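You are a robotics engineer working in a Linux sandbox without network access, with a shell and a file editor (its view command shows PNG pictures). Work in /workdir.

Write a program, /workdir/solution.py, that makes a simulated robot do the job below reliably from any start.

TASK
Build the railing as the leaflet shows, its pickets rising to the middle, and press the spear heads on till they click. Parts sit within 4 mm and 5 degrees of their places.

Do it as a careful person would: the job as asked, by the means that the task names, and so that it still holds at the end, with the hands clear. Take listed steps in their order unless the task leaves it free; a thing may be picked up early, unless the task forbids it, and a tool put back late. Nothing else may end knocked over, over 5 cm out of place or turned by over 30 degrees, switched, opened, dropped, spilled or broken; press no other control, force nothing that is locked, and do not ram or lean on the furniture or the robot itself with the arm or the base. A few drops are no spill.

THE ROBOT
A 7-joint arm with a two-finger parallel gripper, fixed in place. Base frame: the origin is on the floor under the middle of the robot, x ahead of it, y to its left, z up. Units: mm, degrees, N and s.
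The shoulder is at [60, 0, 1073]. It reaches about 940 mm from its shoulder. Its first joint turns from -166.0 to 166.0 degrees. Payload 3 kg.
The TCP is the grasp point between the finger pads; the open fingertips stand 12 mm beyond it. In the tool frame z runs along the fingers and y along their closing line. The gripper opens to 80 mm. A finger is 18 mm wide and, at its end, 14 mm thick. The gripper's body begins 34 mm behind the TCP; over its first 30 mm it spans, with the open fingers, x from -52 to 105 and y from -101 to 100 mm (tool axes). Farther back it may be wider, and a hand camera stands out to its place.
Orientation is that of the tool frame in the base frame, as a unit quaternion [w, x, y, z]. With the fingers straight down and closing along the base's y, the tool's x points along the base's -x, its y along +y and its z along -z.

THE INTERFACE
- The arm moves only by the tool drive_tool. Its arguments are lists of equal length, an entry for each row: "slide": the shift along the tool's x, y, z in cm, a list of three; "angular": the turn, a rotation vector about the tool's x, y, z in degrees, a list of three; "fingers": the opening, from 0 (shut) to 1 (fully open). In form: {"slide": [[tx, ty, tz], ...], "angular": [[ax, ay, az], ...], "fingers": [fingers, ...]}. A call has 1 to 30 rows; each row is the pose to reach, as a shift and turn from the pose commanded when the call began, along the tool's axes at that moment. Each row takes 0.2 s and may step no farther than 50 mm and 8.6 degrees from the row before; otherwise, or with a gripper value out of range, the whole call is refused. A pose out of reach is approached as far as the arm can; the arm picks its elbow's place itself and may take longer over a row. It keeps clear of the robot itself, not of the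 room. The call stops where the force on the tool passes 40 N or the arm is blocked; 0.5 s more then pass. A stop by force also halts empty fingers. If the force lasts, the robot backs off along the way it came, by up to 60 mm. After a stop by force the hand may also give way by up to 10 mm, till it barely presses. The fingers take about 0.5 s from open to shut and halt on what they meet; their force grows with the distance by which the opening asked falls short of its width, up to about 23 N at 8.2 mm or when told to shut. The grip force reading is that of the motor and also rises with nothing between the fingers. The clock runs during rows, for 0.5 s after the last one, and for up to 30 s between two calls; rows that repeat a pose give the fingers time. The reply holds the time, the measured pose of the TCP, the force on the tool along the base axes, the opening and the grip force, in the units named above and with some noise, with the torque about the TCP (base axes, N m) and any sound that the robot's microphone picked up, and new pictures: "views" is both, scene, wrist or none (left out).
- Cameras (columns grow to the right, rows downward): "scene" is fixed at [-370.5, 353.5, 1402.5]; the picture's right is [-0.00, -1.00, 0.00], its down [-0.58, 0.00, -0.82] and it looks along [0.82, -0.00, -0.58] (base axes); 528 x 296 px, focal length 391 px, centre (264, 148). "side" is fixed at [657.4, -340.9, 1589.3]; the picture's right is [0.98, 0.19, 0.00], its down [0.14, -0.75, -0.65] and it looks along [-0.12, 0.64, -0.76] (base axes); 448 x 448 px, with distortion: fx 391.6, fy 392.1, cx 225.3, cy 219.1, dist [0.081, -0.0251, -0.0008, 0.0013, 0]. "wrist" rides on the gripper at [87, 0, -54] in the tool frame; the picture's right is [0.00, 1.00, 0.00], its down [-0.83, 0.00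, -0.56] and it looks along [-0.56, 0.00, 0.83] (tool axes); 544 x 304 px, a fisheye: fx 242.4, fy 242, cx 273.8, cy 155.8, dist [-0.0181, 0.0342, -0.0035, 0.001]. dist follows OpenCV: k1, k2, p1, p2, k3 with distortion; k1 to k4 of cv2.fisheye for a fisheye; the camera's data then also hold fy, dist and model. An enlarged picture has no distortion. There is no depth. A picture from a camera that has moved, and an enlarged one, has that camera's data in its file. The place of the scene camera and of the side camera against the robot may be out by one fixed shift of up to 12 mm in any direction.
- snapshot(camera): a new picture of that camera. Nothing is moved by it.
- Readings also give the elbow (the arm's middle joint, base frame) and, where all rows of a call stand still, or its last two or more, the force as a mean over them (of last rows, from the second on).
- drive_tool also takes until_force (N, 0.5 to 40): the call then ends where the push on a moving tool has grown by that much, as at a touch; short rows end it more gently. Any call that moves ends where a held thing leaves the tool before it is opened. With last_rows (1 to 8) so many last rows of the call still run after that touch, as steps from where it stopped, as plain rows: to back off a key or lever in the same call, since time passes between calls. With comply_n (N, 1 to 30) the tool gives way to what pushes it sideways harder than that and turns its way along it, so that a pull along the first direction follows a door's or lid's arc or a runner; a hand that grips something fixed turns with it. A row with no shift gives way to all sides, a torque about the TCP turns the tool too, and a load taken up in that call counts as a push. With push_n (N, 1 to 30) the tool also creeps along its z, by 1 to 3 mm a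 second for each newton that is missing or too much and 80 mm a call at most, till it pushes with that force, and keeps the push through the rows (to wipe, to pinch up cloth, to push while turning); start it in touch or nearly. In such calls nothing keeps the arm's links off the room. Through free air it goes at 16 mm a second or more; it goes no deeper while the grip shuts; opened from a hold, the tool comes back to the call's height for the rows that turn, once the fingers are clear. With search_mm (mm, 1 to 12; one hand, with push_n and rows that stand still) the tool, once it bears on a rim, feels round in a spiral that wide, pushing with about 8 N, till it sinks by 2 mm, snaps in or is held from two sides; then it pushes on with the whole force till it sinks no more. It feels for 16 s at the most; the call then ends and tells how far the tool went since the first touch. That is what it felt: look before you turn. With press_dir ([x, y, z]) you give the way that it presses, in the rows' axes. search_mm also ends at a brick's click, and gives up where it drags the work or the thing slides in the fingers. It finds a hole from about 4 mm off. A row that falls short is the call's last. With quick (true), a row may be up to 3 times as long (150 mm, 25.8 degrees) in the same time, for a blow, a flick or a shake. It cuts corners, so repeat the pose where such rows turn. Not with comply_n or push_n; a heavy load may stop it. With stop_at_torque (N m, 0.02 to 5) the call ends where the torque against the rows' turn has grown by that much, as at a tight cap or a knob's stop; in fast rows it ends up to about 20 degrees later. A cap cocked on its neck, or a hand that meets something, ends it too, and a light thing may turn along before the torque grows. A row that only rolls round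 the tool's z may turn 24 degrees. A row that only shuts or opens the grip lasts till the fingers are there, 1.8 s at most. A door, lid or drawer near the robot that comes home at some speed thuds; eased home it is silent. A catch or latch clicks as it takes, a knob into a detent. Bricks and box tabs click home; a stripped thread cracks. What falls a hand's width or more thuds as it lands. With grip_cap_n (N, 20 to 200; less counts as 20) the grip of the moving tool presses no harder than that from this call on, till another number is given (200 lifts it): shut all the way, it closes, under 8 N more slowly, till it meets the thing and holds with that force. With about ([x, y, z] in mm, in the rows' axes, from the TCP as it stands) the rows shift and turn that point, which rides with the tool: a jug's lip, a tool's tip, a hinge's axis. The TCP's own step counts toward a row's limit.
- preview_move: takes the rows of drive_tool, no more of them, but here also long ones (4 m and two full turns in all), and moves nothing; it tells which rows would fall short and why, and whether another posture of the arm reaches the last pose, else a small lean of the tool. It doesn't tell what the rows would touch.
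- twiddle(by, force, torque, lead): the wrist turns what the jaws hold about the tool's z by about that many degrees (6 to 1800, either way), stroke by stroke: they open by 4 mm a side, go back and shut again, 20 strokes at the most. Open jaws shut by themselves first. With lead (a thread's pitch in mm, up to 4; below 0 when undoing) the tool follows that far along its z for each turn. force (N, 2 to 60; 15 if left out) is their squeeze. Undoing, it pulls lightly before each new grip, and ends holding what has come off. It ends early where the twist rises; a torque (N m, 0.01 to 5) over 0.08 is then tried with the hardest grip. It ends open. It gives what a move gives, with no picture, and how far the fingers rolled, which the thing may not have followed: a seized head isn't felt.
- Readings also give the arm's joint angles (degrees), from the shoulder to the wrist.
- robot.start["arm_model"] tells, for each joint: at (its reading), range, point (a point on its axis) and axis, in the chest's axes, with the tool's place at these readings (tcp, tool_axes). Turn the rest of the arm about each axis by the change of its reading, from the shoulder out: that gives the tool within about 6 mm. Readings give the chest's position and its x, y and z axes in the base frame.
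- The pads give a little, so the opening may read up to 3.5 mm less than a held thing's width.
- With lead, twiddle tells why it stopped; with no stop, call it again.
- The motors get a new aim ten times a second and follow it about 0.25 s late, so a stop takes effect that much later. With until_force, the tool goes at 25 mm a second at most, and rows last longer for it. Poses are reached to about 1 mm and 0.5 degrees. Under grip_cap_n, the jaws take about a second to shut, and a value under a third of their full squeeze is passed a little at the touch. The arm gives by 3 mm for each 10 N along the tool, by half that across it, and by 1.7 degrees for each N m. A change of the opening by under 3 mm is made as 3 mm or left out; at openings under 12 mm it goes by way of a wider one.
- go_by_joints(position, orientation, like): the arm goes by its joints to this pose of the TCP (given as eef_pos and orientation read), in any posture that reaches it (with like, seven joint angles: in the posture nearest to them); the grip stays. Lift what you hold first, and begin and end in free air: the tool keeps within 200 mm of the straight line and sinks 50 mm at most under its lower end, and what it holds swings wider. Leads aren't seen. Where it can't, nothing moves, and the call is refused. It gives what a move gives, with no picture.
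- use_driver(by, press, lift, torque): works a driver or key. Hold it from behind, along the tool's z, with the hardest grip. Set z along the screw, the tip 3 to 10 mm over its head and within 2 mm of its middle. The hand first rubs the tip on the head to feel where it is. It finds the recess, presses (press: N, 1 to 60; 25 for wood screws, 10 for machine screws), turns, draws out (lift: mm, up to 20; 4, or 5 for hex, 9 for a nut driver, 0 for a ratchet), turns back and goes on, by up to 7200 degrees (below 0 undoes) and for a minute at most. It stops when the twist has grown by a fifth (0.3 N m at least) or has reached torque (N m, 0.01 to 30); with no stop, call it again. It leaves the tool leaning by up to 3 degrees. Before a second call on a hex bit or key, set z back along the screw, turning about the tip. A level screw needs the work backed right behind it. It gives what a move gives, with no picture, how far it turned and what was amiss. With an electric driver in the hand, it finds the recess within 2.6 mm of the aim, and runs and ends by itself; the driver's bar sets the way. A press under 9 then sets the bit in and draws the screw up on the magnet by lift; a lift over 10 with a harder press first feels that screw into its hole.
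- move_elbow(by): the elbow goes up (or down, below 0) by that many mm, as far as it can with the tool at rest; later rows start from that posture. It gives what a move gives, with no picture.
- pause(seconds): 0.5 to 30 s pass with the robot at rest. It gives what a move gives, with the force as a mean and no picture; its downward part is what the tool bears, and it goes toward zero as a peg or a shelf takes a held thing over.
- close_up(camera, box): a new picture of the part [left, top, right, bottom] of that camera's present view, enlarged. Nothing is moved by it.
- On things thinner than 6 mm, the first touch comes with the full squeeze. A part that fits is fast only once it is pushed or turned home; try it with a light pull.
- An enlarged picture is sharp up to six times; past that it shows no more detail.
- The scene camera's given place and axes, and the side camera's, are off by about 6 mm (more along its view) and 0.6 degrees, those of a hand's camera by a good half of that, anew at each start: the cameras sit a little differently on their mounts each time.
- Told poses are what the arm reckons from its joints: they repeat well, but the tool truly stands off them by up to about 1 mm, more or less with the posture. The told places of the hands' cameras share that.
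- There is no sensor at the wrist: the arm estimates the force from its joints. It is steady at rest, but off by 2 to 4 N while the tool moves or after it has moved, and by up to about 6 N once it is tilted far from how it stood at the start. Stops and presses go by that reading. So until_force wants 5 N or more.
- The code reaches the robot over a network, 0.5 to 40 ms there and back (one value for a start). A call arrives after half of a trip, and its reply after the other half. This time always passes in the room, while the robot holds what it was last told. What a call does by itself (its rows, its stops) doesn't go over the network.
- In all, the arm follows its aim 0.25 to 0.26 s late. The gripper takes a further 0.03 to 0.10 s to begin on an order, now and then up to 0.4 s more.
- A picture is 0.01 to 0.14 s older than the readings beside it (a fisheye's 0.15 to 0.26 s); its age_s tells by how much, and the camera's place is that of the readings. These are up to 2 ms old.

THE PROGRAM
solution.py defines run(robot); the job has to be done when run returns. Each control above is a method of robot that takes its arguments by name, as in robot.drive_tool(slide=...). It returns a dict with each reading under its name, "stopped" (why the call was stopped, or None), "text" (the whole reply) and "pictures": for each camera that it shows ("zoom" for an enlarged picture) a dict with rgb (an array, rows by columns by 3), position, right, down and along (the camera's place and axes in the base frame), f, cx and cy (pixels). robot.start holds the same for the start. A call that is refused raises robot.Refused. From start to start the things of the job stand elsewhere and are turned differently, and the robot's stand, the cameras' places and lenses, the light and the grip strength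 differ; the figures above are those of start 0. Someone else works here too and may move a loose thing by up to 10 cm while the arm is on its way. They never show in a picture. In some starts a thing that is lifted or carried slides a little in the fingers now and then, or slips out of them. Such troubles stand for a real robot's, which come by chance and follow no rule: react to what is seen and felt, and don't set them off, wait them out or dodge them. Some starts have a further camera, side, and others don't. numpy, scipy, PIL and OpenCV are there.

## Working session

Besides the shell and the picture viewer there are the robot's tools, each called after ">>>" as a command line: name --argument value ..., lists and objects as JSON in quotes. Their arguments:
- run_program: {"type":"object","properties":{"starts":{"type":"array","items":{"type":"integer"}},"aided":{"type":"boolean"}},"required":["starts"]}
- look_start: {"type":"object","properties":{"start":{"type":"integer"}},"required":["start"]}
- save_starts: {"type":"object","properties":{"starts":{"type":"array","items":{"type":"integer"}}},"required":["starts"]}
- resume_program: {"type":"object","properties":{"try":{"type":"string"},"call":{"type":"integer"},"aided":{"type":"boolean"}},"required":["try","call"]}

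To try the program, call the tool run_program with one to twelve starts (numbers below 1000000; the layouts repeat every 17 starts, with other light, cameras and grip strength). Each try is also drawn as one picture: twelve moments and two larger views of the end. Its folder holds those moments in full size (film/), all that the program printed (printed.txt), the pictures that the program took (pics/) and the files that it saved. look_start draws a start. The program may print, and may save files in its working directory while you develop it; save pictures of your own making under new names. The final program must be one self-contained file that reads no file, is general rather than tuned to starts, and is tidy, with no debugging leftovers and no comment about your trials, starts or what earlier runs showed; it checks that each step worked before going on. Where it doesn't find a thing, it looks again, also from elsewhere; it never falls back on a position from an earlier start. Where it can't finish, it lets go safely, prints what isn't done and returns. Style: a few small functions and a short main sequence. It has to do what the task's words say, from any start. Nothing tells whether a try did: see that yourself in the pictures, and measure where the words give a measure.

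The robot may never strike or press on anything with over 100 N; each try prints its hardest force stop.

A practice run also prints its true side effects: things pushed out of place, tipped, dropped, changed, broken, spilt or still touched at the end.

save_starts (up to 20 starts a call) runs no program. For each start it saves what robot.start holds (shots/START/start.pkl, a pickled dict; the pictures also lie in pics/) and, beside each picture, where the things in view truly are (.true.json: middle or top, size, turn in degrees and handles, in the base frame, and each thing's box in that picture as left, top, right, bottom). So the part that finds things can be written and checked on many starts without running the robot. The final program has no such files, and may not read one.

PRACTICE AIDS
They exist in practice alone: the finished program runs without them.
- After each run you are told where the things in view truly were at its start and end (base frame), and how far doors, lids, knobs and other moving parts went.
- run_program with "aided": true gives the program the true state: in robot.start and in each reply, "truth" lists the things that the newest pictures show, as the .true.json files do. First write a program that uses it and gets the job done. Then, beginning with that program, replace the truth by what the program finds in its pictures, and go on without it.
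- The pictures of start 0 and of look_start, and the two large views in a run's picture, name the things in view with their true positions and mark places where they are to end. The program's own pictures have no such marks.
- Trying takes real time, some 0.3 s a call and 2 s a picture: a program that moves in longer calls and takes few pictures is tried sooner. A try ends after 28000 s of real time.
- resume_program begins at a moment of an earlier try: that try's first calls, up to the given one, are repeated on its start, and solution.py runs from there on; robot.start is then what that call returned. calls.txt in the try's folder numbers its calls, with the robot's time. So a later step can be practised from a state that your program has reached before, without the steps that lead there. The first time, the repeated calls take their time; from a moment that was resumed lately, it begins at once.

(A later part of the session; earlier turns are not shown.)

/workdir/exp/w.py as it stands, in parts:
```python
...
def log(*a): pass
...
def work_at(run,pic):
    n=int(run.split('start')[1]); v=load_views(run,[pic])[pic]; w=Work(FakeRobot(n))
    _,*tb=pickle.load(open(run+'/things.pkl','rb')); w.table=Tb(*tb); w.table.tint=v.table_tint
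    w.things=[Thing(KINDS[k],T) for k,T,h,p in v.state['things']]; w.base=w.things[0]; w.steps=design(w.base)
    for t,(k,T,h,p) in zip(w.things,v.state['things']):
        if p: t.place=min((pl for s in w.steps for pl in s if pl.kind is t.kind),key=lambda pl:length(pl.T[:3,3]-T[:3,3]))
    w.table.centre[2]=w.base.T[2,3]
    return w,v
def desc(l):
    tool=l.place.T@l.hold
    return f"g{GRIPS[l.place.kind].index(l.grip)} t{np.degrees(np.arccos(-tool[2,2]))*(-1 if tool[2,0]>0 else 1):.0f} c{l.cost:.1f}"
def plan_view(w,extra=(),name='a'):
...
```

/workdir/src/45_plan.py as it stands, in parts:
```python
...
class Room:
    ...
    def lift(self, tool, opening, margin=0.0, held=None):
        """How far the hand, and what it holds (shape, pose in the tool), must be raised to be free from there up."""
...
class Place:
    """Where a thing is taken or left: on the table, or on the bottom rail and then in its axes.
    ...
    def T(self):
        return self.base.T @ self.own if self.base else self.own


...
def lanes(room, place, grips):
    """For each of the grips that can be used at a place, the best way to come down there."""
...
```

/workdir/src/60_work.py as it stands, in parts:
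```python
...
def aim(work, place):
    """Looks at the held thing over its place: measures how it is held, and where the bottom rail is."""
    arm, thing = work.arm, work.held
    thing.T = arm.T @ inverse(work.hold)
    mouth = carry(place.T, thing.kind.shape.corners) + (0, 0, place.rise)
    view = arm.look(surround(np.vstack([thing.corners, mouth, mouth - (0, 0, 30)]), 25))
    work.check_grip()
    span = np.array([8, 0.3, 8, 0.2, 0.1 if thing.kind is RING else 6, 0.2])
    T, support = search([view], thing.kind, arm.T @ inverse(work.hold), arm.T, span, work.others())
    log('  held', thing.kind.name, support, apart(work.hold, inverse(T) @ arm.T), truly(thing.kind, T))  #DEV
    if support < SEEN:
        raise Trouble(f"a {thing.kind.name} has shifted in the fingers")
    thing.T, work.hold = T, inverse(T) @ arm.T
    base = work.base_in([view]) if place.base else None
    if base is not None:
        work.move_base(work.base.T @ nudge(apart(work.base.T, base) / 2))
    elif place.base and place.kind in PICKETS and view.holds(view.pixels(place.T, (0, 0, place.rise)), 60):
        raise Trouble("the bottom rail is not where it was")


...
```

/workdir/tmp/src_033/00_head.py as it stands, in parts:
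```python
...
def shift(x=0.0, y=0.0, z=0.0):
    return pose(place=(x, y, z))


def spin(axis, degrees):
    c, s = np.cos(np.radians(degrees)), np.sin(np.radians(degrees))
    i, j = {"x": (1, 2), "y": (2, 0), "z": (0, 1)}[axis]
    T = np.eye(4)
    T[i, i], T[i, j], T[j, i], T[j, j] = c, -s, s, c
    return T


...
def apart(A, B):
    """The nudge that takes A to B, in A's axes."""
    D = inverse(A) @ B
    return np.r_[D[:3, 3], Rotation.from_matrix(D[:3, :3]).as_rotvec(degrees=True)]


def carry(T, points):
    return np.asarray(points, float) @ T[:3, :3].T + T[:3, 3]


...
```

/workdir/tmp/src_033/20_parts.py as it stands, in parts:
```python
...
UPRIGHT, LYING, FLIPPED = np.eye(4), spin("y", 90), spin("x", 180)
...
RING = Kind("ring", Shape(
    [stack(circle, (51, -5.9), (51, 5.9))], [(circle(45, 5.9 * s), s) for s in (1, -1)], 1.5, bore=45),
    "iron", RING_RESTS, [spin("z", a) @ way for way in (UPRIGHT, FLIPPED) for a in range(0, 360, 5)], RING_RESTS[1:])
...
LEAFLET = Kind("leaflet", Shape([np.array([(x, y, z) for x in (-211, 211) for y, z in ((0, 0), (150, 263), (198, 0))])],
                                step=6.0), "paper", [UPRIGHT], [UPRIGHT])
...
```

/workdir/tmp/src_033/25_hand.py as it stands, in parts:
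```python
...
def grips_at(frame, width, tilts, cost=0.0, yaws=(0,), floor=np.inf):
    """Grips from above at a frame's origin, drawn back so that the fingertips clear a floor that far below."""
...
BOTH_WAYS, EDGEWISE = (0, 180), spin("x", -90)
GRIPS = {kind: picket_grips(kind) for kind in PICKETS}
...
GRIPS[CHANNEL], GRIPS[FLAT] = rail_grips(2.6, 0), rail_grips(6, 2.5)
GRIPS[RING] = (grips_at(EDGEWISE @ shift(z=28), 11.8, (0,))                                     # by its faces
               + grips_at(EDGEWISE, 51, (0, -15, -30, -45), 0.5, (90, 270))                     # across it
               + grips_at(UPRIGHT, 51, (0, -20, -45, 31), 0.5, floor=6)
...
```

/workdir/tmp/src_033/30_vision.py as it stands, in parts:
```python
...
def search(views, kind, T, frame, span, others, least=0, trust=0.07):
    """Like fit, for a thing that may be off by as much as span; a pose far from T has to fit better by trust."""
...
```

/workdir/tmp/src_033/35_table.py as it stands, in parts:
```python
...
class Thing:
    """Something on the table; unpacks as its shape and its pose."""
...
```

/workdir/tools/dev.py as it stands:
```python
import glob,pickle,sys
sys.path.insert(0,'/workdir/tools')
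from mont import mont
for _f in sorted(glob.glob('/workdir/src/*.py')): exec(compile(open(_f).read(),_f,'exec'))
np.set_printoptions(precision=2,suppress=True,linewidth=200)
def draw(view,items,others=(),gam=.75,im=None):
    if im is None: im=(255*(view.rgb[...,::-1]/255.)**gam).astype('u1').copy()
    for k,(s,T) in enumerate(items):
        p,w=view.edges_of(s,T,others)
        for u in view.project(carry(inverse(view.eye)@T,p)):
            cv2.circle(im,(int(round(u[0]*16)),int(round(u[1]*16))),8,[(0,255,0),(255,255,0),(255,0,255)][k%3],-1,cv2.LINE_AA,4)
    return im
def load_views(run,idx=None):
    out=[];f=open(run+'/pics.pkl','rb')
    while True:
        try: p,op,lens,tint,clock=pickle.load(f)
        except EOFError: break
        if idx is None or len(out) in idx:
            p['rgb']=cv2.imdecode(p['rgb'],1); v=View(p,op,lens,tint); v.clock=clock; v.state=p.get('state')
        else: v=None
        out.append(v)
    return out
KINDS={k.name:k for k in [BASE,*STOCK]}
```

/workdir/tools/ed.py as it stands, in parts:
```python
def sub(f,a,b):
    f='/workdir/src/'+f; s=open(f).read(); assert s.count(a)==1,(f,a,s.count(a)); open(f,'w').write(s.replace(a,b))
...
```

```bash
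cd /workdir; cat exp/r4.py; cat tools/show.py
```

```text
exec(open('/workdir/exp/w.py').read())
import base64
states=[]
for n,pic in ((101,50),(103,54),(105,67)):
    run=f'runs/024_start{n}'; v=load_views(run,[pic])[pic]; st=pickle.load(open(f'shots/{n}/start.pkl','rb'))
    f=open(run+'/pics.pkl','rb')
    for _ in range(pic+1): p,op,lens,tint,clock=pickle.load(f)
    _,*tb=pickle.load(open(run+'/things.pkl','rb'))
    pics={k:{a:(np.asarray(b).tolist() if a!='rgb' else b.shape) for a,b in p.items()} for k,p in st['pictures'].items()}
    L=lambda x:np.asarray(x).tolist()
    states.append(dict(at=L(v.tool[:3,3]),model=st['arm_model'],pics=pics,lens=L(lens),tint=L(tint),tb=[L(x) for x in tb],things=[(k,L(T),p) for k,T,h,p in v.state['things']]))
src=open('/workdir/solution.py').read() if False else ''.join(open(f).read() for f in sorted(glob.glob('/workdir/src/*.py')))
src+='''

STATES='''+repr(states)+'''
import os
RNG=np.random.default_rng(int.from_bytes(os.urandom(4),'little')); NOW={}
class Rob(Spy):
    def __init__(s,robot,start): s.robot,s.calls,s.start=robot,0,start
def centre_on_groove(work, place):
    arm, channel = work.arm, next(thing for thing in work.built() if thing.kind is CHANNEL)
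    view = arm.look(surround(carry(place.T, RING.shape.corners), 12))
    work.held.T = arm.T @ inverse(work.hold)
    groove = shifted_by_rims(view, channel.T, [thing for thing in work.things if thing is not channel])
    d=RNG.uniform(1.0,2.3)*RNG.choice([-1,1])
    if abs(place.own[0,3])>50: arm.move(shift(z=RNG.choice([5,20,20]))@arm.T)
    arm.move(shift(*(d-apart(groove, work.held.T)[1]) * groove[:3, 1]) @ arm.T, rests=1)
    NOW.update(groove=groove,hold=work.hold,before=apart(groove,arm.measured@inverse(work.hold))[1],drop=(arm.measured@inverse(work.hold))[2,3]-place.T[2,3],
       side=np.sign(groove[:3,1]@arm.T[:3,1]),F=np.array(arm.reply['force']),rim=apart(channel.T, groove)[1])
def let_go(work, lane):
    arm, thing = work.arm, work.held
    arm.fingers(round(work.width) + 11)
    if lane.place.base: NOW['after']=apart(NOW['groove'],arm.measured@inverse(work.hold))[1]
    work.held, thing.T, thing.place = None, lane.place.T, lane.place if lane.place.base else None
    arm.move(shift(z=max(lane.top, arm.T[2, 3] - (thing.T @ work.hold)[2, 3])) @ thing.T @ work.hold, step=20)
    arm.fingers(80)
def run(robot):
    st=min(STATES,key=lambda s:length(np.array(s['at'])-robot.start['eef_pos']))
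    pics={k:dict(p,rgb=np.zeros(p['rgb'],'u1')) for k,p in st['pics'].items()}
    w=Work(Rob(robot,dict(robot.start,arm_model=st['model'],pictures=pics)))
    w.arm.lens,w.arm.table_tint=np.array(st['lens']),np.float32(st['tint'])
    w.table=Table.__new__(Table); w.table.T,w.table.half,w.table.centre=map(np.array,st['tb']); w.table.failed=[]; w.table.tint=w.arm.table_tint
    K={k.name:k for k in [BASE,*STOCK]}; w.things=[Thing(K[k],np.array(T)) for k,T,p in st['things']]; w.base=w.things[0]; steps=design(w.base)
    for t,(k,T,p) in zip(w.things,st['things']):
        if p: t.place=min((pl for s in steps for pl in s if pl.kind is t.kind),key=lambda pl:length(pl.T[:3,3]-t.T[:3,3]))
    w.table.centre[2]=w.base.T[2,3]; DROPS['rng']=RNG; w.arm.look(); turns=RING.turns
    while open_places(w,steps[3]):
        thing,onward=choose(w,open_places(w,steps[3])); place=next(iter(onward.values())).place; vert=False
        if abs(place.own[0,3])<50 and RNG.random()<0.9:
            RING.turns=turns[[0,36,72,108]]; v=lanes(w.room(),place,GRIPS[RING][:1]); RING.turns=turns
            if v and ways_to(w,thing,v) and w.room().lift(place.T@next(iter(v.values())).hold,23)<22: onward,vert=v,True
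        transfer(w,thing,onward)
        if not thing.place: continue
        wrong=amiss(w,[thing],True)
        true=[t for t in TRUTH.get('now',[]) if t['name'].endswith('ring') and length(np.array(t['centre'])-place.T[:3,3])<8]
        print('RES',int(place.own[0,3]),'vert',vert,'drop %.1f before %.2f after %.2f rim %.1f side %d'%tuple(NOW[k] for k in ('drop','before','after','rim','side')),'F',NOW['F'],'seen',not wrong,'true',bool(true))
'''
open('/workdir/solution.py','w').write(src)
exec(open('/workdir/tools/dev.py').read())
run=sys.argv[1]; idx=[int(a) for a in sys.argv[2].split(',')]; size=int(sys.argv[3]) if len(sys.argv)>3 else 500
vs=load_views(run,idx); ims=[]
for i in idx:
    v=vs[i]; th=[(KINDS[n].shape,(v.tool@inverse(v.state['hold']) if h else T)) for n,T,h,p in v.state['things']]
    im=draw(v,th if len(sys.argv)<5 else [],th,gam=.8); im=cv2.resize(im,(size,size),interpolation=cv2.INTER_AREA); cv2.putText(im,str(i),(5,20),0,.7,(0,255,255),2); ims.append(im)
mont(ims,'/workdir/tmp/a.png',min(len(ims),1500//size))
```

```bash
cd /workdir; grep -h "  groove" runs/0[23]*/log.txt | awk '{print $NF}' | sort | uniq -c; grep -A12 "  groove" runs/024_start105/log.txt runs/033_start113/log.txt | grep -E "groove|sits|thud|INJ" | cut -c1-220; python tools/show.py runs/035_start120 80,81,82 500
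```

```text
      1 87
     17 89
    108 90
     23 91
      1 92
runs/024_start105/log.txt:  groove 0.0 ring 0.04 tilt -0.01 TRUE [ 0.5 -0.9  1.9] tilt 90
runs/024_start105/log.txt-  sits ring 0.86 [-0.51  0.48  0.16 -0.04  0.44 -0.  ] TRUE [-0.4  1.7 -1.3] tilt 90
runs/024_start105/log.txt:  groove 0.0 ring -0.26 tilt -0.0 TRUE [0.7 0.4 1. ] tilt 91
runs/024_start105/log.txt-  sits ring 0.47 [0.14 0.51 0.41 0.   0.21 0.01] TRUE [ 47.4 -40.   -1.3] tilt 90
runs/024_start105/log.txt:  groove 0.2 ring -0.18 tilt 0.0 TRUE [ 1.5 -0.7  1.9] tilt 90
runs/024_start105/log.txt-  sits ring 0.74 [-0.66 -0.03  0.64 -0.53 -0.9   0.03] TRUE [ 0.1  3.7 -1.7] tilt 90
runs/024_start105/log.txt:  groove 0.5 ring -0.66 tilt 0.0 TRUE [ 1.2 -0.   0.9] tilt 89
runs/024_start105/log.txt-  sits ring 0.96 [ 0.09  0.69  0.05 -0.73  0.62  0.01] TRUE [-0.2  2.6 -1. ] tilt 90
runs/024_start105/log.txt-  sits ring 0.56 [-0.78  1.53 -0.25  0.51 -0.22  0.12] TRUE [-0.4  0.4 -0.5] tilt 90
runs/024_start105/log.txt-  sits ring 0.08 [ 0.59 -1.38 -1.88 -0.97 -0.16 -0.02] TRUE [ 45.7 -42.   -3.4] tilt 90
runs/033_start113/log.txt:  groove 0.2 ring 0.4 tilt -0.01 TRUE [1.1 0.9 1.8] tilt 90
runs/033_start113/log.txt-  sits ring 0.5 [-0.42  0.27  1.45 -0.93  0.13 -0.01] share 0.76 TRUE [ 1.9 -1.1 -1.2] tilt 90
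runs/033_start113/log.txt:  groove 0.0 ring -0.27 tilt 0.01 TRUE [-0.8 -0.5  1.2] tilt 91
runs/033_start113/log.txt-  sits ring 0.67 [-0.06 -0.11  1.03  0.91 -0.64 -0.01] share 0.73 TRUE [-3.4  5.8 -2.8] tilt 75
runs/033_start113/log.txt:  groove -1.0 ring 0.52 tilt -0.0 TRUE [-0.4 -0.4  1.1] tilt 90
runs/033_start113/log.txt-  sits ring 0.57 [ 0.19  0.39 -0.57  0.28 -0.98 -0.01] share 0.43 TRUE [-1.1  0.4 -1.4] tilt 90
runs/033_start113/log.txt:  groove -1.2 ring 1.37 tilt -0.01 TRUE [-0.1 -0.6  0.5] tilt 89
runs/033_start113/log.txt-INJECT groove
runs/033_start113/log.txt-   mv 370 599.5 [ 484.8  514.5 1025. ] err [-0.08  0.86  0.48 -0.03 -0.01 -0.25] F [0.9, 0.4, -0.4] gap 22.6 0.0 q [ 48  18   3 104  -3  48   9]  heard: thud
runs/033_start113/log.txt-  sits ring 0.8 [ 0.02 -0.25  1.05  1.13 -0.9  -0.  ] share 0.11 TRUE [-46.7 -46.2  -2.1] tilt 90
runs/033_start113/log.txt:  groove -1.2 ring 1.23 tilt -0.0 TRUE [-0.2 -0.9  0.5] tilt 90
runs/033_start113/log.txt-  sits ring 0.68 [ 0.45  0.73  1.    0.66 -0.56  0.  ] share 0.9 TRUE [-0.2 -0.9 -1.2] tilt 90
runs/033_start113/log.txt-  sits ring 0.01 [-0.03 -0.66  0.54  0.66 -0.17  0.04] share 0.01 TRUE [-45.4 -43.   -2.3] tilt 90
runs/033_start113/log.txt:  groove -0.5 ring 0.45 tilt -0.0 TRUE [-0.8 -1.2  1.4] tilt 91
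runs/033_start113/log.txt-  sits ring 0.61 [1.29 0.75 1.13 0.32 0.28 0.06] share 0.33 TRUE [ 1.7  0.5 -1.4] tilt 90
```

View /workdir/tmp/a.png

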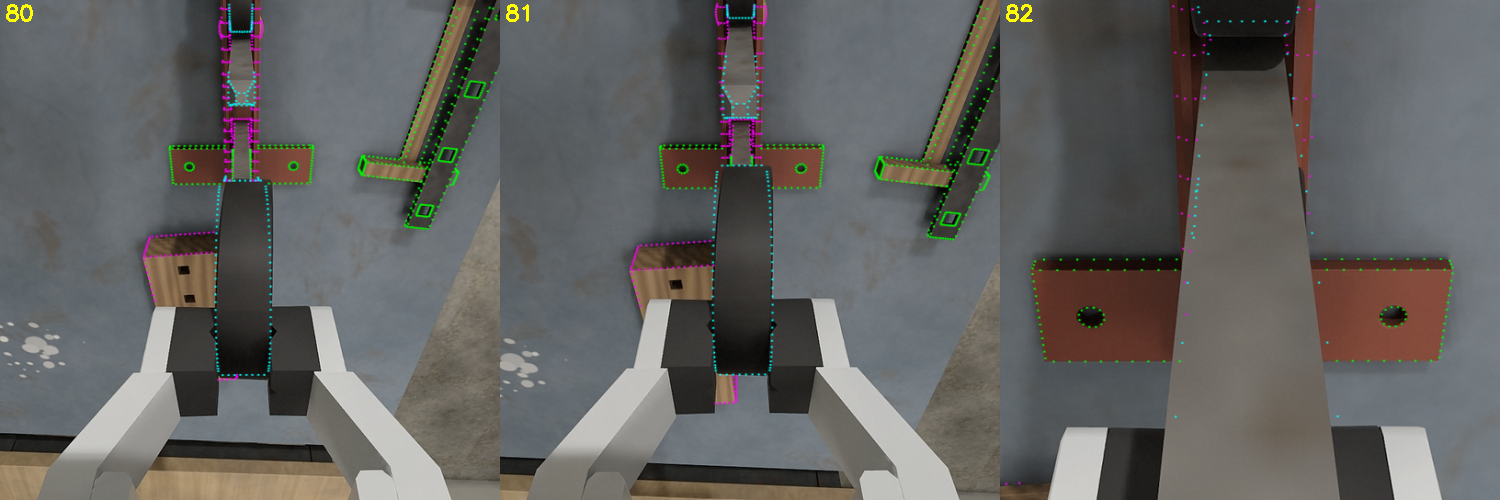

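```bash
cd /workdir; export OMP_NUM_THREADS=1 OPENBLAS_NUM_THREADS=1
cat > exp/r6.py <<'E'
exec(open('/workdir/exp/w.py').read())
w,v=work_at('runs/035_start120',78)
print([t for t in v.state['truth'] if 'ring' in t['name']][0])
room=w.room(); g=GRIPS[RING][0]
for pl in w.steps[3][2:3]:
  for flip in (UPRIGHT,FLIPPED):
    for a in list(range(-14,15,1)):
        for base in (0,180):
            tool=pl.T@spin('z',a+base)@flip@g.hold
            if tool[2,2]<0:
                cam=(inverse(w.base.T)@tool)[0,0]
                print(int(pl.own[0,3]),'cam toward',np.sign(cam),'tilt',round(np.degrees(np.arccos(-tool[2,2]))*(-1 if tool[2,0]>0 else 1)),[round(room.lift(tool,23,m),1) for m in (-2,-1,0,1,3)])
E
python exp/r6.py; grep -A60 "TROUBLE a ring does not" runs/035_start120/log.txt | grep -v -E "^   (mv|pic)" | head
```

```text
{'name': 'iron ring', 'centre': [608.0, 407.0, 859.0], 'size': [51.0, 51.0, 12.0], 'yaw': -40.0, 'tilt': 90, 'foot_top_z': [833.0, 884.0]}
32 cam toward -1.0 tilt -14 [np.float64(29.4), np.float64(30.4), np.float64(31.5), np.float64(32.5), np.float64(34.6)]
32 cam toward -1.0 tilt -13 [np.float64(29.0), np.float64(30.1), np.float64(31.1), np.float64(32.1), np.float64(34.2)]
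32 cam toward -1.0 tilt -12 [np.float64(27.8), np.float64(28.8), np.float64(30.7), np.float64(31.7), np.float64(33.8)]
32 cam toward -1.0 tilt -11 [np.float64(27.5), np.float64(28.5), np.float64(29.5), np.float64(30.9), np.float64(33.4)]
32 cam toward -1.0 tilt -10 [np.float64(27.1), np.float64(28.2), np.float64(29.2), np.float64(30.2), np.float64(32.9)]
32 cam toward -1.0 tilt -9 [np.float64(26.8), np.float64(27.8), np.float64(28.8), np.float64(29.8), np.float64(31.9)]
32 cam toward -1.0 tilt -8 [np.float64(23.9), np.float64(26.7), np.float64(28.4), np.float64(29.4), np.float64(31.5)]
32 cam toward -1.0 tilt -7 [np.float64(21.1), np.float64(23.9), np.float64(26.3), np.float64(29.0), np.float64(31.1)]
32 cam toward -1.0 tilt -6 [np.float64(18.3), np.float64(21.0), np.float64(23.6), np.float64(26.0), np.float64(30.6)]
32 cam toward -1.0 tilt -5 [np.float64(15.5), np.float64(18.1), np.float64(20.9), np.float64(23.4), np.float64(28.8)]
32 cam toward -1.0 tilt -4 [np.float64(15.0), np.float64(16.0), np.float64(17.7), np.float64(20.5), np.float64(26.2)]
32 cam toward -1.0 tilt -3 [np.float64(14.5), np.float64(15.5), np.float64(16.5), np.float64(17.5), np.float64(23.6)]
32 cam toward -1.0 tilt -2 [np.float64(13.9), np.float64(14.9), np.float64(15.9), np.float64(16.9), np.float64(20.6)]
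32 cam toward -1.0 tilt -1 [np.float64(13.4), np.float64(14.4), np.float64(15.4), np.float64(16.4), np.float64(25.5)]
32 cam toward -1.0 tilt 0 [np.float64(12.8), np.float64(13.8), np.float64(18.1), np.float64(22.5), np.float64(31.2)]
32 cam toward -1.0 tilt 1 [np.float64(15.9), np.float64(20.0), np.float64(24.0), np.float64(28.1), np.float64(36.2)]
32 cam toward -1.0 tilt 2 [np.float64(21.5), np.float64(25.3), np.float64(29.1), np.float64(33.0), np.float64(40.6)]
32 cam toward -1.0 tilt 3 [np.float64(26.5), np.float64(30.1), np.float64(33.7), np.float64(37.2), np.float64(43.6)]
32 cam toward -1.0 tilt 4 [np.float64(30.9), np.float64(34.3), np.float64(37.7), np.float64(40.5), np.float64(46.2)]
32 cam toward -1.0 tilt 5 [np.float64(34.9), np.float64(38.1), np.float64(40.9), np.float64(43.6), np.float64(48.8)]
32 cam toward -1.0 tilt 6 [np.float64(38.3), np.float64(40.9), np.float64(43.6), np.float64(46.0), np.float64(50.6)]
32 cam toward -1.0 tilt 7 [np.float64(41.2), np.float64(43.9), np.float64(46.3), np.float64(49.0), np.float64(51.1)]
32 cam toward -1.0 tilt 8 [np.float64(43.9), np.float64(46.7), np.float64(48.4), np.float64(49.4), np.float64(51.5)]
32 cam toward -1.0 tilt 9 [np.float64(46.8), np.float64(47.8), np.float64(48.8), np.float64(49.8), np.float64(51.9)]
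32 cam toward -1.0 tilt 10 [np.float64(47.1), np.float64(48.2), np.float64(49.2), np.float64(50.2), np.float64(52.9)]
32 cam toward -1.0 tilt 11 [np.float64(47.5), np.float64(48.5), np.float64(49.5), np.float64(50.9), np.float64(53.4)]
32 cam toward -1.0 tilt 12 [np.float64(47.8), np.float64(48.8), np.float64(50.7), np.float64(51.7), np.float64(53.8)]
32 cam toward -1.0 tilt 13 [np.float64(49.0), np.float64(50.1), np.float64(51.1), np.float64(52.1), np.float64(54.2)]
32 cam toward -1.0 tilt 14 [np.float64(49.4), np.float64(50.4), np.float64(51.5), np.float64(52.5), np.float64(54.6)]
32 cam toward 1.0 tilt 14 [np.float64(29.4), np.float64(30.4), np.float64(31.5), np.float64(32.5), np.float64(34.6)]
32 cam toward 1.0 tilt 13 [np.float64(29.0), np.float64(30.1), np.float64(31.1), np.float64(32.1), np.float64(34.2)]
32 cam toward 1.0 tilt 12 [np.float64(27.8), np.float64(28.8), np.float64(30.7), np.float64(31.7), np.float64(33.8)]
32 cam toward 1.0 tilt 11 [np.float64(27.5), np.float64(28.5), np.float64(29.5), np.float64(30.9), np.float64(33.4)]
32 cam toward 1.0 tilt 10 [np.float64(27.1), np.float64(28.2), np.float64(29.2), np.float64(30.2), np.float64(32.9)]
32 cam toward 1.0 tilt 9 [np.float64(27.2), np.float64(28.2), np.float64(29.2), np.float64(30.2), np.float64(32.2)]
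32 cam toward 1.0 tilt 8 [np.float64(27.9), np.float64(28.9), np.float64(29.9), np.float64(30.9), np.float64(32.9)]
32 cam toward 1.0 tilt 7 [np.float64(28.6), np.float64(29.6), np.float64(30.6), np.float64(31.6), np.float64(33.6)]
32 cam toward 1.0 tilt 6 [np.float64(29.3), np.float64(30.3), np.float64(31.3), np.float64(32.3), np.float64(34.3)]
32 cam toward 1.0 tilt 5 [np.float64(29.9), np.float64(30.9), np.float64(31.9), np.float64(32.9), np.float64(34.9)]
32 cam toward 1.0 tilt 4 [np.float64(30.5), np.float64(31.5), np.float64(32.5), np.float64(33.5), np.float64(35.5)]
32 cam toward 1.0 tilt 3 [np.float64(31.1), np.float64(32.1), np.float64(33.1), np.float64(34.1), np.float64(36.1)]
32 cam toward 1.0 tilt 2 [np.float64(31.7), np.float64(32.7), np.float64(33.7), np.float64(34.7), np.float64(36.7)]
32 cam toward 1.0 tilt 1 [np.float64(32.3), np.float64(33.3), np.float64(34.3), np.float64(35.3), np.float64(37.3)]
32 cam toward 1.0 tilt 0 [np.float64(32.8), np.float64(33.8), np.float64(34.8), np.float64(35.8), np.float64(37.8)]
32 cam toward 1.0 tilt -1 [np.float64(33.4), np.float64(34.4), np.float64(35.4), np.float64(36.4), np.float64(38.4)]
32 cam toward 1.0 tilt -2 [np.float64(33.9), np.float64(34.9), np.float64(35.9), np.float64(36.9), np.float64(40.6)]
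32 cam toward 1.0 tilt -3 [np.float64(34.5), np.float64(35.5), np.float64(36.5), np.float64(37.5), np.float64(43.6)]
32 cam toward 1.0 tilt -4 [np.float64(35.0), np.float64(36.0), np.float64(37.7), np.float64(40.5), np.float64(46.2)]
32 cam toward 1.0 tilt -5 [np.float64(35.5), np.float64(38.1), np.float64(40.9), np.float64(43.6), np.float64(48.8)]
32 cam toward 1.0 tilt -6 [np.float64(38.3), np.float64(40.9), np.float64(43.6), np.float64(46.0), np.float64(50.6)]
32 cam toward 1.0 tilt -7 [np.float64(41.2), np.float64(43.9), np.float64(46.3), np.float64(49.0), np.float64(51.1)]
32 cam toward 1.0 tilt -8 [np.float64(43.9), np.float64(46.7), np.float64(48.4), np.float64(49.4), np.float64(51.5)]
32 cam toward 1.0 tilt -9 [np.float64(46.8), np.float64(47.8), np.float64(48.8), np.float64(49.8), np.float64(51.9)]
32 cam toward 1.0 tilt -10 [np.float64(47.1), np.float64(48.2), np.float64(49.2), np.float64(50.2), np.float64(52.9)]
32 cam toward 1.0 tilt -11 [np.float64(47.5), np.float64(48.5), np.float64(49.5), np.float64(50.9), np.float64(53.4)]
32 cam toward 1.0 tilt -12 [np.float64(47.8), np.float64(48.8), np.float64(50.7), np.float64(51.7), np.float64(53.8)]
32 cam toward 1.0 tilt -13 [np.float64(49.0), np.float64(50.1), np.float64(51.1), np.float64(52.1), np.float64(54.2)]
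32 cam toward 1.0 tilt -14 [np.float64(49.4), np.float64(50.4), np.float64(51.5), np.float64(52.5), np.float64(54.6)]
TROUBLE a ring does not sit in its place
  base 0.89 [-0.42  0.56 -0.43 -0.    0.    0.03]
  sits ring 0.12 [-1.81 -2.1   0.4   2.43  0.88  0.06] share 0.14 across 2.68 TRUE [-48.9  41.6  -3.3] tilt 90
slots [0.02 0.01 0.01 0.01 0.01] []
find ring 1 [0.66]
askew ring [0.66 0.6  0.4  0.31]
  found ring 0.66 True [581.27 570.33 745.49] 0.26 TRUE [-1.7 -0.7 -0.5] tilt 180
things {} z 739.61 cpu 298.88
TROUBLE no ring is in sight and within reach
  base 0.88 [-0.32  0.48 -0.34 -0.   -0.    0.01]
```

```bash
cd /workdir; export OMP_NUM_THREADS=1 OPENBLAS_NUM_THREADS=1
cat > exp/r7.py <<'E'
exec(open('/workdir/exp/w.py').read())
for run in sorted(glob.glob('runs/035*')+glob.glob('runs/033*13')+glob.glob('runs/024*105')):
    L=open(run+'/log.txt').read().split('\n'); pics=[]; n=None
    for l in L:
        if l.startswith('   pic'): n=int(l.split()[1])
        if l.startswith('  held ring'): pics.append((n,l.split()[-1]))
    vs=load_views(run,[p for p,_ in pics]); out=[]
    for p,t in pics:
        v=vs[p]; th=[Thing(KINDS[k],T) for k,T,h,pl in v.state['things'] if not h]
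        T0=v.tool@inverse(v.state['hold'])
        res=[]
        for span in ([8,.3,8,.2,.1,.2],[8,.3,8,2.5,.1,.2],[8,.3,8,2.5,.1,1]):
            T,s=search([v],RING,T0,v.tool,np.array(span),th)
            a=(inverse(v.tool)@T); ax=a[:3,2]*np.sign(a[1,2])
            res.append(f"s{s:.2f} lean {np.degrees(ax[2]):+.1f} yaw {np.degrees(ax[0]):+.1f} y {a[1,3]:+.1f}")
        print(run[-3:],p,'true',t,' | '.join(res),flush=True)
E
timeout 550 python exp/r7.py
```

```text
105 69 true 90 s0.92 lean +0.0 yaw +0.0 y -0.0 | s0.94 lean +0.1 yaw +0.0 y -0.1 | s0.94 lean +0.1 yaw +0.0 y -0.1
105 70 true 90 s0.94 lean +0.0 yaw +0.0 y -0.1 | s0.94 lean +0.1 yaw +0.0 y -0.1 | s0.94 lean +0.1 yaw -0.0 y -0.1
105 74 true 91 s0.88 lean -0.0 yaw -0.0 y +0.2 | s0.94 lean -1.1 yaw -0.0 y +0.5 | s0.94 lean -1.1 yaw -0.0 y +0.5
105 75 true 91 s0.95 lean -0.1 yaw -0.1 y +0.4 | s0.96 lean -0.8 yaw -0.0 y +0.5 | s0.96 lean -0.8 yaw +0.0 y +0.5
105 79 true 89 s0.90 lean -0.0 yaw -0.0 y +0.1 | s0.97 lean -0.7 yaw +0.0 y +0.3 | s0.97 lean -0.8 yaw +0.1 y +0.3
105 80 true 90 s0.92 lean -0.1 yaw -0.0 y +0.1 | s0.95 lean -0.3 yaw -0.0 y +0.2 | s0.95 lean -0.3 yaw +0.0 y +0.2
105 84 true 89 s0.89 lean -0.1 yaw -0.1 y +0.3 | s0.95 lean -1.3 yaw -0.0 y +0.6 | s0.95 lean -1.3 yaw -0.0 y +0.6
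105 85 true 89 s0.90 lean -0.1 yaw -0.1 y +0.4 | s0.92 lean -1.0 yaw -0.0 y +0.6 | s0.92 lean -1.2 yaw +0.2 y +0.7
113 53 true 90 s0.92 lean -0.0 yaw +0.0 y -0.0 | s0.92 lean -0.1 yaw +0.0 y -0.0 | s0.92 lean -0.1 yaw +0.1 y +0.0
113 54 true 90 s0.92 lean -0.0 yaw -0.0 y -0.0 | s0.90 lean -0.1 yaw +0.0 y -0.0 | s0.90 lean -0.1 yaw -0.0 y -0.0
113 58 true 90 s0.94 lean +0.0 yaw +0.0 y -0.1 | s0.93 lean +0.4 yaw +0.0 y -0.2 | s0.93 lean +0.4 yaw +0.0 y -0.2
113 59 true 90 s0.93 lean +0.1 yaw +0.0 y -0.1 | s0.93 lean +0.3 yaw +0.0 y -0.2 | s0.93 lean +0.4 yaw -0.0 y -0.2
113 63 true 90 s0.93 lean +0.1 yaw +0.0 y -0.2 | s0.96 lean +0.6 yaw +0.0 y -0.3 | s0.96 lean +0.5 yaw +0.1 y -0.3
113 64 true 90 s0.92 lean +0.1 yaw +0.0 y -0.2 | s0.91 lean +0.4 yaw +0.0 y -0.3 | s0.91 lean +0.5 yaw -0.1 y -0.3
113 71 true 90 s0.92 lean -0.0 yaw -0.0 y -0.0 | s0.92 lean -0.1 yaw +0.0 y -0.0 | s0.92 lean -0.1 yaw +0.0 y +0.0
113 72 true 90 s0.88 lean -0.0 yaw -0.0 y -0.0 | s0.89 lean -0.1 yaw -0.0 y -0.0 | s0.89 lean -0.1 yaw -0.0 y -0.0
113 88 true 90 s0.80 lean -49.1 yaw -29.5 y +0.0 | s0.82 lean -49.1 yaw -29.5 y +0.0 | s0.82 lean -49.1 yaw -29.5 y +0.0
113 89 true 90 s0.78 lean -49.1 yaw -29.5 y +0.0 | s0.79 lean -49.1 yaw -29.5 y +0.0 | s0.79 lean -49.1 yaw -29.5 y +0.0
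113 91 true 90 s0.94 lean +0.0 yaw +0.0 y -0.1 | s0.94 lean +0.2 yaw +0.0 y -0.1 | s0.94 lean +0.1 yaw +0.1 y -0.1
113 92 true 90 s0.91 lean +0.0 yaw +0.0 y -0.1 | s0.91 lean +0.1 yaw +0.0 y -0.1 | s0.91 lean +0.1 yaw -0.0 y -0.1
113 111 true 89 s0.84 lean -49.1 yaw -29.6 y +0.0 | s0.86 lean -49.1 yaw -29.6 y -0.0 | s0.86 lean -49.1 yaw -29.6 y -0.0
113 112 true 89 s0.82 lean -49.1 yaw -29.6 y +0.0 | s0.82 lean -49.1 yaw -29.6 y -0.0 | s0.82 lean -49.1 yaw -29.6 y +0.0
113 114 true 91 s0.88 lean -0.0 yaw -0.0 y +0.1 | s0.89 lean -0.7 yaw +0.0 y +0.3 | s0.89 lean -0.8 yaw +0.1 y +0.3
113 115 true 90 s0.88 lean -0.1 yaw -0.1 y +0.1 | s0.90 lean -0.6 yaw -0.0 y +0.2 | s0.90 lean -0.7 yaw +0.1 y +0.3
116 67 true 90 s0.87 lean +0.0 yaw +0.0 y -0.2 | s0.88 lean +0.3 yaw +0.0 y -0.3 | s0.89 lean -0.0 yaw +0.5 y -0.0
116 68 true 90 s0.88 lean +0.0 yaw +0.0 y -0.2 | s0.89 lean +0.1 yaw +0.0 y -0.2 | s0.89 lean +0.2 yaw -0.1 y -0.2
116 72 true 90 s0.92 lean +0.0 yaw +0.0 y -0.1 | s0.92 lean +0.0 yaw +0.0 y -0.1 | s0.92 lean -0.1 yaw +0.2 y -0.1
116 73 true 90 s0.82 lean +0.0 yaw +0.0 y -0.2 | s0.82 lean -0.0 yaw +0.0 y -0.2 | s0.82 lean -0.0 yaw +0.0 y -0.1
116 77 true 90 s0.89 lean -0.0 yaw +0.0 y -0.1 | s0.89 lean -0.1 yaw +0.0 y -0.1 | s0.89 lean -0.1 yaw +0.1 y +0.0
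116 78 true 89 s0.91 lean -0.0 yaw -0.0 y -0.1 | s0.91 lean -0.4 yaw +0.0 y +0.0 | s0.90 lean -0.5 yaw +0.1 y +0.1
116 82 true 90 s0.93 lean -0.0 yaw +0.0 y -0.0 | s0.92 lean -0.0 yaw +0.0 y -0.0 | s0.92 lean -0.1 yaw +0.1 y +0.0
116 83 true 90 s0.86 lean -0.0 yaw +0.0 y -0.1 | s0.86 lean -0.1 yaw +0.0 y -0.0 | s0.87 lean -0.1 yaw +0.1 y +0.0
117 55 true 90 s0.91 lean -0.0 yaw -0.0 y +0.1 | s0.91 lean -0.4 yaw -0.0 y +0.2 | s0.91 lean -0.4 yaw -0.0 y +0.1
117 56 true 90 s0.86 lean -0.1 yaw -0.1 y +0.1 | s0.88 lean -0.3 yaw -0.0 y +0.1 | s0.88 lean -0.4 yaw -0.0 y +0.1
117 60 true 91 s0.95 lean +0.1 yaw +0.1 y -0.1 | s0.94 lean +0.6 yaw +0.0 y -0.3 | s0.93 lean +0.6 yaw +0.1 y -0.2
117 61 true 91 s0.93 lean +0.1 yaw +0.1 y -0.1 | s0.89 lean +0.6 yaw +0.1 y -0.3 | s0.89 lean +0.6 yaw +0.1 y -0.3
117 65 true 90 s0.81 lean +0.0 yaw +0.0 y -0.2 | s0.89 lean +0.5 yaw +0.0 y -0.2 | s0.92 lean +0.4 yaw +0.4 y -0.1
117 66 true 90 s0.88 lean +0.0 yaw +0.0 y -0.2 | s0.81 lean -0.0 yaw +0.0 y -0.2 | s0.80 lean +0.0 yaw +0.0 y -0.2
117 70 true 91 s0.98 lean -0.0 yaw -0.0 y +0.1 | s0.96 lean -0.7 yaw +0.0 y +0.3 | s0.95 lean -0.8 yaw +0.1 y +0.3
117 71 true 91 s0.94 lean -0.1 yaw -0.0 y +0.2 | s0.93 lean -0.6 yaw -0.0 y +0.3 | s0.93 lean -0.7 yaw +0.2 y +0.4
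118 53 true 91 s0.97 lean -0.1 yaw -0.0 y +0.1 | s0.97 lean -0.6 yaw +0.0 y +0.2 | s0.97 lean -0.7 yaw +0.1 y +0.3
118 54 true 91 s0.97 lean -0.1 yaw -0.1 y +0.1 | s0.97 lean -0.4 yaw -0.0 y +0.1 | s0.97 lean -0.5 yaw +0.1 y +0.2
118 58 true 90 s0.96 lean +0.0 yaw +0.0 y -0.2 | s0.97 lean +0.4 yaw +0.0 y -0.2 | s0.97 lean +0.3 yaw +0.1 y -0.2
118 59 true 90 s0.95 lean +0.1 yaw +0.0 y -0.2 | s0.96 lean +0.2 yaw +0.0 y -0.2 | s0.96 lean +0.2 yaw -0.0 y -0.2
118 63 true 90 s0.74 lean -0.0 yaw -57.3 y -0.0 | s0.74 lean -0.0 yaw -57.3 y -0.1 | s0.80 lean +0.0 yaw -57.3 y -0.2
118 64 true 90 s0.76 lean -0.0 yaw -57.3 y -0.0 | s0.76 lean -0.0 yaw -57.3 y -0.0 | s0.82 lean -0.0 yaw -57.3 y -0.1
118 66 true 91 s0.89 lean +0.0 yaw +0.0 y -0.2 | s0.89 lean +0.6 yaw -0.0 y -0.3 | s0.89 lean +0.7 yaw -0.2 y -0.4
118 67 true 91 s0.90 lean +0.1 yaw +0.0 y -0.3 | s0.89 lean +0.3 yaw +0.0 y -0.3 | s0.90 lean +0.5 yaw -0.2 y -0.4
118 71 true 90 s0.81 lean -0.0 yaw +57.3 y -0.1 | s0.81 lean -0.0 yaw +57.3 y -0.1 | s0.82 lean -0.0 yaw +57.3 y -0.1
118 72 true 90 s0.81 lean -0.0 yaw +57.3 y -0.1 | s0.81 lean -0.0 yaw +57.3 y -0.1 | s0.80 lean -0.0 yaw +57.3 y -0.1
118 74 true 90 s0.93 lean +0.0 yaw +0.0 y -0.1 | s0.90 lean +0.4 yaw -0.0 y -0.2 | s0.91 lean +0.4 yaw -0.0 y -0.2
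118 75 true 90 s0.94 lean +0.0 yaw +0.0 y -0.1 | s0.94 lean +0.1 yaw +0.0 y -0.1 | s0.94 lean +0.1 yaw +0.0 y -0.1
119 51 true 90 s0.91 lean -0.0 yaw -0.0 y +0.1 | s0.92 lean -0.1 yaw -0.0 y +0.1 | s0.92 lean -0.1 yaw -0.1 y +0.1
119 52 true 90 s0.90 lean -0.0 yaw -0.0 y +0.1 | s0.89 lean -0.1 yaw -0.0 y +0.1 | s0.89 lean -0.1 yaw -0.1 y +0.1
119 56 true 90 s0.88 lean -0.0 yaw -0.0 y +0.0 | s0.88 lean -0.1 yaw +0.0 y +0.0 | s0.88 lean -0.1 yaw +0.0 y +0.0
119 57 true 90 s0.85 lean -0.0 yaw -0.0 y +0.0 | s0.86 lean -0.1 yaw -0.0 y +0.0 | s0.85 lean -0.1 yaw +0.0 y +0.0
119 61 true 89 s0.95 lean -0.1 yaw -0.0 y +0.2 | s0.94 lean -0.7 yaw +0.0 y +0.3 | s0.94 lean -0.8 yaw +0.1 y +0.4
119 62 true 89 s0.95 lean -0.1 yaw -0.1 y +0.2 | s0.94 lean -0.6 yaw -0.0 y +0.4 | s0.94 lean -0.8 yaw +0.2 y +0.5
119 66 true 90 s0.96 lean -0.0 yaw -0.0 y +0.0 | s0.95 lean -0.2 yaw +0.0 y +0.1 | s0.95 lean -0.2 yaw +0.0 y +0.1
119 67 true 90 s0.94 lean -0.0 yaw -0.0 y +0.0 | s0.92 lean -0.2 yaw -0.0 y +0.1 | s0.92 lean -0.2 yaw +0.1 y +0.1
120 65 true 90 s0.97 lean -0.0 yaw -0.0 y +0.1 | s0.96 lean -0.1 yaw +0.0 y +0.1 | s0.97 lean -0.1 yaw +0.1 y +0.1
120 66 true 90 s0.94 lean -0.0 yaw +0.0 y +0.1 | s0.94 lean -0.0 yaw +0.0 y +0.1 | s0.94 lean -0.1 yaw +0.2 y +0.2
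120 70 true 90 s0.82 lean +0.0 yaw +0.0 y -0.3 | s0.84 lean +0.5 yaw +0.0 y -0.3 | s0.84 lean +0.4 yaw +0.0 y -0.3
120 71 true 90 s0.82 lean +0.0 yaw +0.0 y -0.3 | s0.85 lean +0.2 yaw +0.0 y -0.3 | s0.83 lean +0.3 yaw -0.2 y -0.4
120 75 true 89 s0.96 lean -0.0 yaw -0.0 y +0.2 | s0.97 lean -0.5 yaw +0.0 y +0.3 | s0.97 lean -0.6 yaw +0.1 y +0.3
120 76 true 89 s0.96 lean -0.1 yaw -0.0 y +0.2 | s0.96 lean -0.3 yaw -0.0 y +0.2 | s0.96 lean -0.5 yaw +0.3 y +0.3
120 80 true 87 s0.74 lean -0.0 yaw -0.0 y +0.2 | s0.95 lean -2.5 yaw +0.0 y +1.1 | s0.95 lean -2.6 yaw +0.1 y +1.2
120 81 true 87 s0.71 lean -0.1 yaw -0.1 y +0.3 | s0.96 lean -2.2 yaw -0.0 y +1.1 | s0.96 lean -2.4 yaw +0.1 y +1.2
121 133 true 91 s0.87 lean +0.0 yaw +0.0 y -0.1 | s0.86 lean +0.3 yaw -0.0 y -0.2 | s0.86 lean +0.3 yaw -0.0 y -0.2
121 134 true 90 s0.87 lean +0.0 yaw +0.0 y -0.1 | s0.86 lean +0.2 yaw +0.0 y -0.2 | s0.86 lean +0.3 yaw -0.1 y -0.2
121 138 true 90 s0.88 lean -0.0 yaw -0.0 y -0.0 | s0.88 lean -0.2 yaw -0.0 y +0.0 | s0.88 lean -0.2 yaw -0.1 y -0.0
121 139 true 90 s0.85 lean -0.0 yaw -0.0 y -0.0 | s0.88 lean -0.2 yaw -0.0 y +0.0 | s0.88 lean -0.2 yaw -0.1 y +0.0
121 143 true 91 s0.94 lean +49.1 yaw +29.5 y -0.0 | s0.95 lean +49.1 yaw +29.5 y +0.0 | s0.95 lean +49.1 yaw +29.5 y +0.0
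121 144 true 91 s0.89 lean +49.1 yaw +29.5 y -0.0 | s0.90 lean +49.1 yaw +29.5 y -0.0 | s0.90 lean +49.1 yaw +29.5 y -0.0
121 146 true 90 s0.81 lean -0.0 yaw -0.0 y +0.0 | s0.81 lean -0.3 yaw +0.0 y +0.1 | s0.81 lean -0.3 yaw +0.0 y +0.1
121 147 true 90 s0.79 lean -0.0 yaw -0.0 y +0.1 | s0.78 lean -0.2 yaw -0.0 y +0.1 | s0.78 lean -0.1 yaw -0.1 y +0.1
121 148 true 90 s0.82 lean -0.0 yaw -0.0 y +0.1 | s0.82 lean -0.2 yaw -0.0 y +0.1 | s0.82 lean -0.3 yaw +0.0 y +0.1
121 152 true 92 s0.62 lean +49.1 yaw +29.5 y +0.0 | s0.63 lean +49.1 yaw +29.5 y +0.1 | s0.63 lean +49.1 yaw +29.5 y +0.1
121 153 true 92 s0.58 lean +49.1 yaw +29.5 y +0.0 | s0.56 lean +49.1 yaw +29.5 y +0.1 | s0.56 lean +49.1 yaw +29.5 y +0.1
121 155 true 90 s0.86 lean -0.0 yaw -0.0 y -0.0 | s0.86 lean -0.1 yaw -0.0 y +0.0 | s0.86 lean -0.0 yaw -0.1 y -0.0
121 156 true 90 s0.87 lean -0.0 yaw -0.0 y -0.0 | s0.87 lean -0.1 yaw -0.0 y -0.0 | s0.87 lean -0.0 yaw -0.1 y -0.0
128 52 true 90 s0.95 lean +0.0 yaw +0.0 y -0.1 | s0.95 lean +0.1 yaw +0.0 y -0.1 | s0.95 lean +0.0 yaw +0.0 y -0.1
128 53 true 90 s0.92 lean +0.0 yaw +0.0 y -0.1 | s0.93 lean -0.1 yaw +0.0 y -0.0 | s0.92 lean -0.0 yaw -0.0 y -0.1
128 57 true 90 s0.97 lean -0.0 yaw -0.0 y +0.0 | s0.95 lean -0.3 yaw +0.0 y +0.1 | s0.95 lean -0.4 yaw +0.2 y +0.2
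128 58 true 90 s0.96 lean -0.1 yaw -0.0 y +0.0 | s0.93 lean -0.3 yaw +0.0 y +0.1 | s0.93 lean -0.4 yaw +0.1 y +0.2
128 62 true 91 s0.89 lean -0.0 yaw -0.0 y +0.0 | s0.93 lean -0.5 yaw -0.0 y +0.1 | s0.94 lean -0.4 yaw -0.1 y +0.1
128 63 true 90 s0.87 lean -0.1 yaw -0.1 y +0.0 | s0.91 lean -0.6 yaw -0.0 y +0.1 | s0.91 lean -0.5 yaw -0.1 y +0.1
128 67 true 90 s0.92 lean -0.0 yaw -0.0 y +0.1 | s0.92 lean -0.3 yaw -0.0 y +0.2 | s0.92 lean -0.2 yaw -0.1 y +0.1
128 68 true 90 s0.92 lean -0.1 yaw -0.1 y +0.1 | s0.91 lean -0.3 yaw -0.0 y +0.1 | s0.91 lean -0.3 yaw -0.1 y +0.1
130 52 true 90 s0.94 lean +0.0 yaw +0.0 y -0.1 | s0.94 lean +0.1 yaw +0.0 y -0.1 | s0.94 lean +0.0 yaw +0.1 y -0.0
130 53 true 90 s0.92 lean +0.0 yaw +0.0 y -0.1 | s0.92 lean -0.0 yaw +0.0 y -0.1 | s0.92 lean -0.0 yaw +0.0 y -0.1
130 57 true 90 s0.95 lean +0.0 yaw +0.0 y -0.1 | s0.96 lean +0.3 yaw -0.0 y -0.1 | s0.96 lean +0.3 yaw -0.0 y -0.1
130 58 true 90 s0.97 lean +0.0 yaw +0.0 y -0.1 | s0.97 lean +0.3 yaw +0.0 y -0.2 | s0.95 lean +0.4 yaw -0.1 y -0.2
130 62 true 90 s0.95 lean -0.0 yaw -0.0 y -0.0 | s0.95 lean -0.1 yaw +0.0 y +0.0 | s0.95 lean -0.1 yaw +0.0 y +0.0
130 63 true 90 s0.91 lean -0.0 yaw -0.0 y +0.0 | s0.91 lean -0.0 yaw -0.0 y +0.0 | s0.91 lean -0.0 yaw -0.0 y +0.0
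130 67 true 89 s0.95 lean -0.1 yaw -0.0 y +0.2 | s0.97 lean -0.9 yaw +0.0 y +0.4 | s0.97 lean -0.9 yaw +0.0 y +0.4
130 68 true 89 s0.94 lean -0.1 yaw -0.1 y +0.2 | s0.94 lean -0.7 yaw -0.0 y +0.4 | s0.94 lean -0.8 yaw +0.2 y +0.5
```

```bash
cd /workdir; export OMP_NUM_THREADS=1 OPENBLAS_NUM_THREADS=1
cat > /tmp/e.py <<'E'
exec(open('/workdir/tools/ed.py').read())
sub('60_work.py',"""    span = np.array([8, 0.3, 8, 0.2, 0.1 if thing.kind is RING else 6, 0.2])
""","""    span = np.array([8, 0.3, 8, 4, 0.1, 0.2] if thing.kind is RING else [8, 0.3, 8, 0.2, 6, 0.2])
""")
sub('25_hand.py',"""GRIPS[RING] = (grips_at(EDGEWISE @ shift(z=28), 11.8, (0,))                                     # by its faces
""","""GRIPS[RING] = (grips_at(spin("z", 2.5) @ EDGEWISE @ shift(z=28), 11.8, (0,))                    # by its faces
""")
E
python /tmp/e.py
cat > exp/r8.py <<'E'
exec(open('/workdir/exp/w.py').read())
run='runs/035_start120'
n=max(int(l.split()[1]) for l in open(run+'/log.txt') if l.startswith('   pic'))
w,v=work_at(run,n)
print([(t.kind.name,t.middle) for t in w.things if not t.place])
ring=Thing(RING,shift(582,570.5,745.5)); 
w.things=[t for t in w.things if not (t.kind is RING and not t.place)]
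plan_view(w,[ring])
room=w.room()
lf=[t for t in w.things if t.kind is LEAFLET][0]
print('in base',carry(inverse(w.base.T),ring.middle),'in leaflet',carry(inverse(lf.T),ring.middle), apart(w.base.T,lf.T))
for i,g in enumerate(GRIPS[RING]):
    ls=[room.lift(ring.T@h,g.opening) for h in RING.turns@g.hold if (ring.T@h)[2,2]<0.2]
    print(i,g.width,np.sort(ls)[:3] if ls else None)
print({GRIPS[RING].index(g):desc(l) for g,l in lanes(room,Place(RING,ring.T,10),GRIPS[RING]).items()})
E
python exp/r8.py
```

```text
[('bottom rail', array([534.78, 468.67, 758.61])), ('leaflet', array([974.1 , 420.88, 870.95])), ('picket stand', array([317.16, 726.83, 756.72])), ('flat rail', array([357.21, 351.04, 755.93])), ('ring stand', array([794.17, 257.1 , 746.18])), ('trestle', array([376.35, 368.92, 746.29])), ('spear head', array([731.18, 203.54, 748.32])), ('spear head', array([764.2 ,   3.25, 748.21])), ('spear head', array([697.82, 150.52, 748.19])), ('spear head', array([533.08, 242.2 , 748.48])), ('spear head', array([551.89, 138.41, 748.47])), ('ring', array([581.29, 570.55, 745.55]))]
in base [  30.1  -108.14    5.94] in leaflet [-382.5   -73.77    6.17] [-357.22 -149.82   -0.04    0.05   -0.01  175.23]
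0 11.8 [99.11 99.11 99.11]
1 51 [49.11 49.11 49.11]
2 51 [49.11 49.11 49.11]
3 51 [90.28 90.28 90.28]
4 51 [90.28 90.28 90.28]
5 51 [61.64 61.64 61.64]
6 51 [61.64 61.64 61.64]
7 51 [34.19 34.19 34.19]
8 51 [34.19 34.19 34.19]
9 51 [0. 0. 0.]
10 51 [0. 0. 0.]
11 51 [0. 0. 0.]
12 51 [0. 0. 0.]
13 3 [0. 0. 0.]
14 3 [0. 0. 0.]
15 3 [0. 0. 0.]
16 3 [0. 0. 0.]
{}
```

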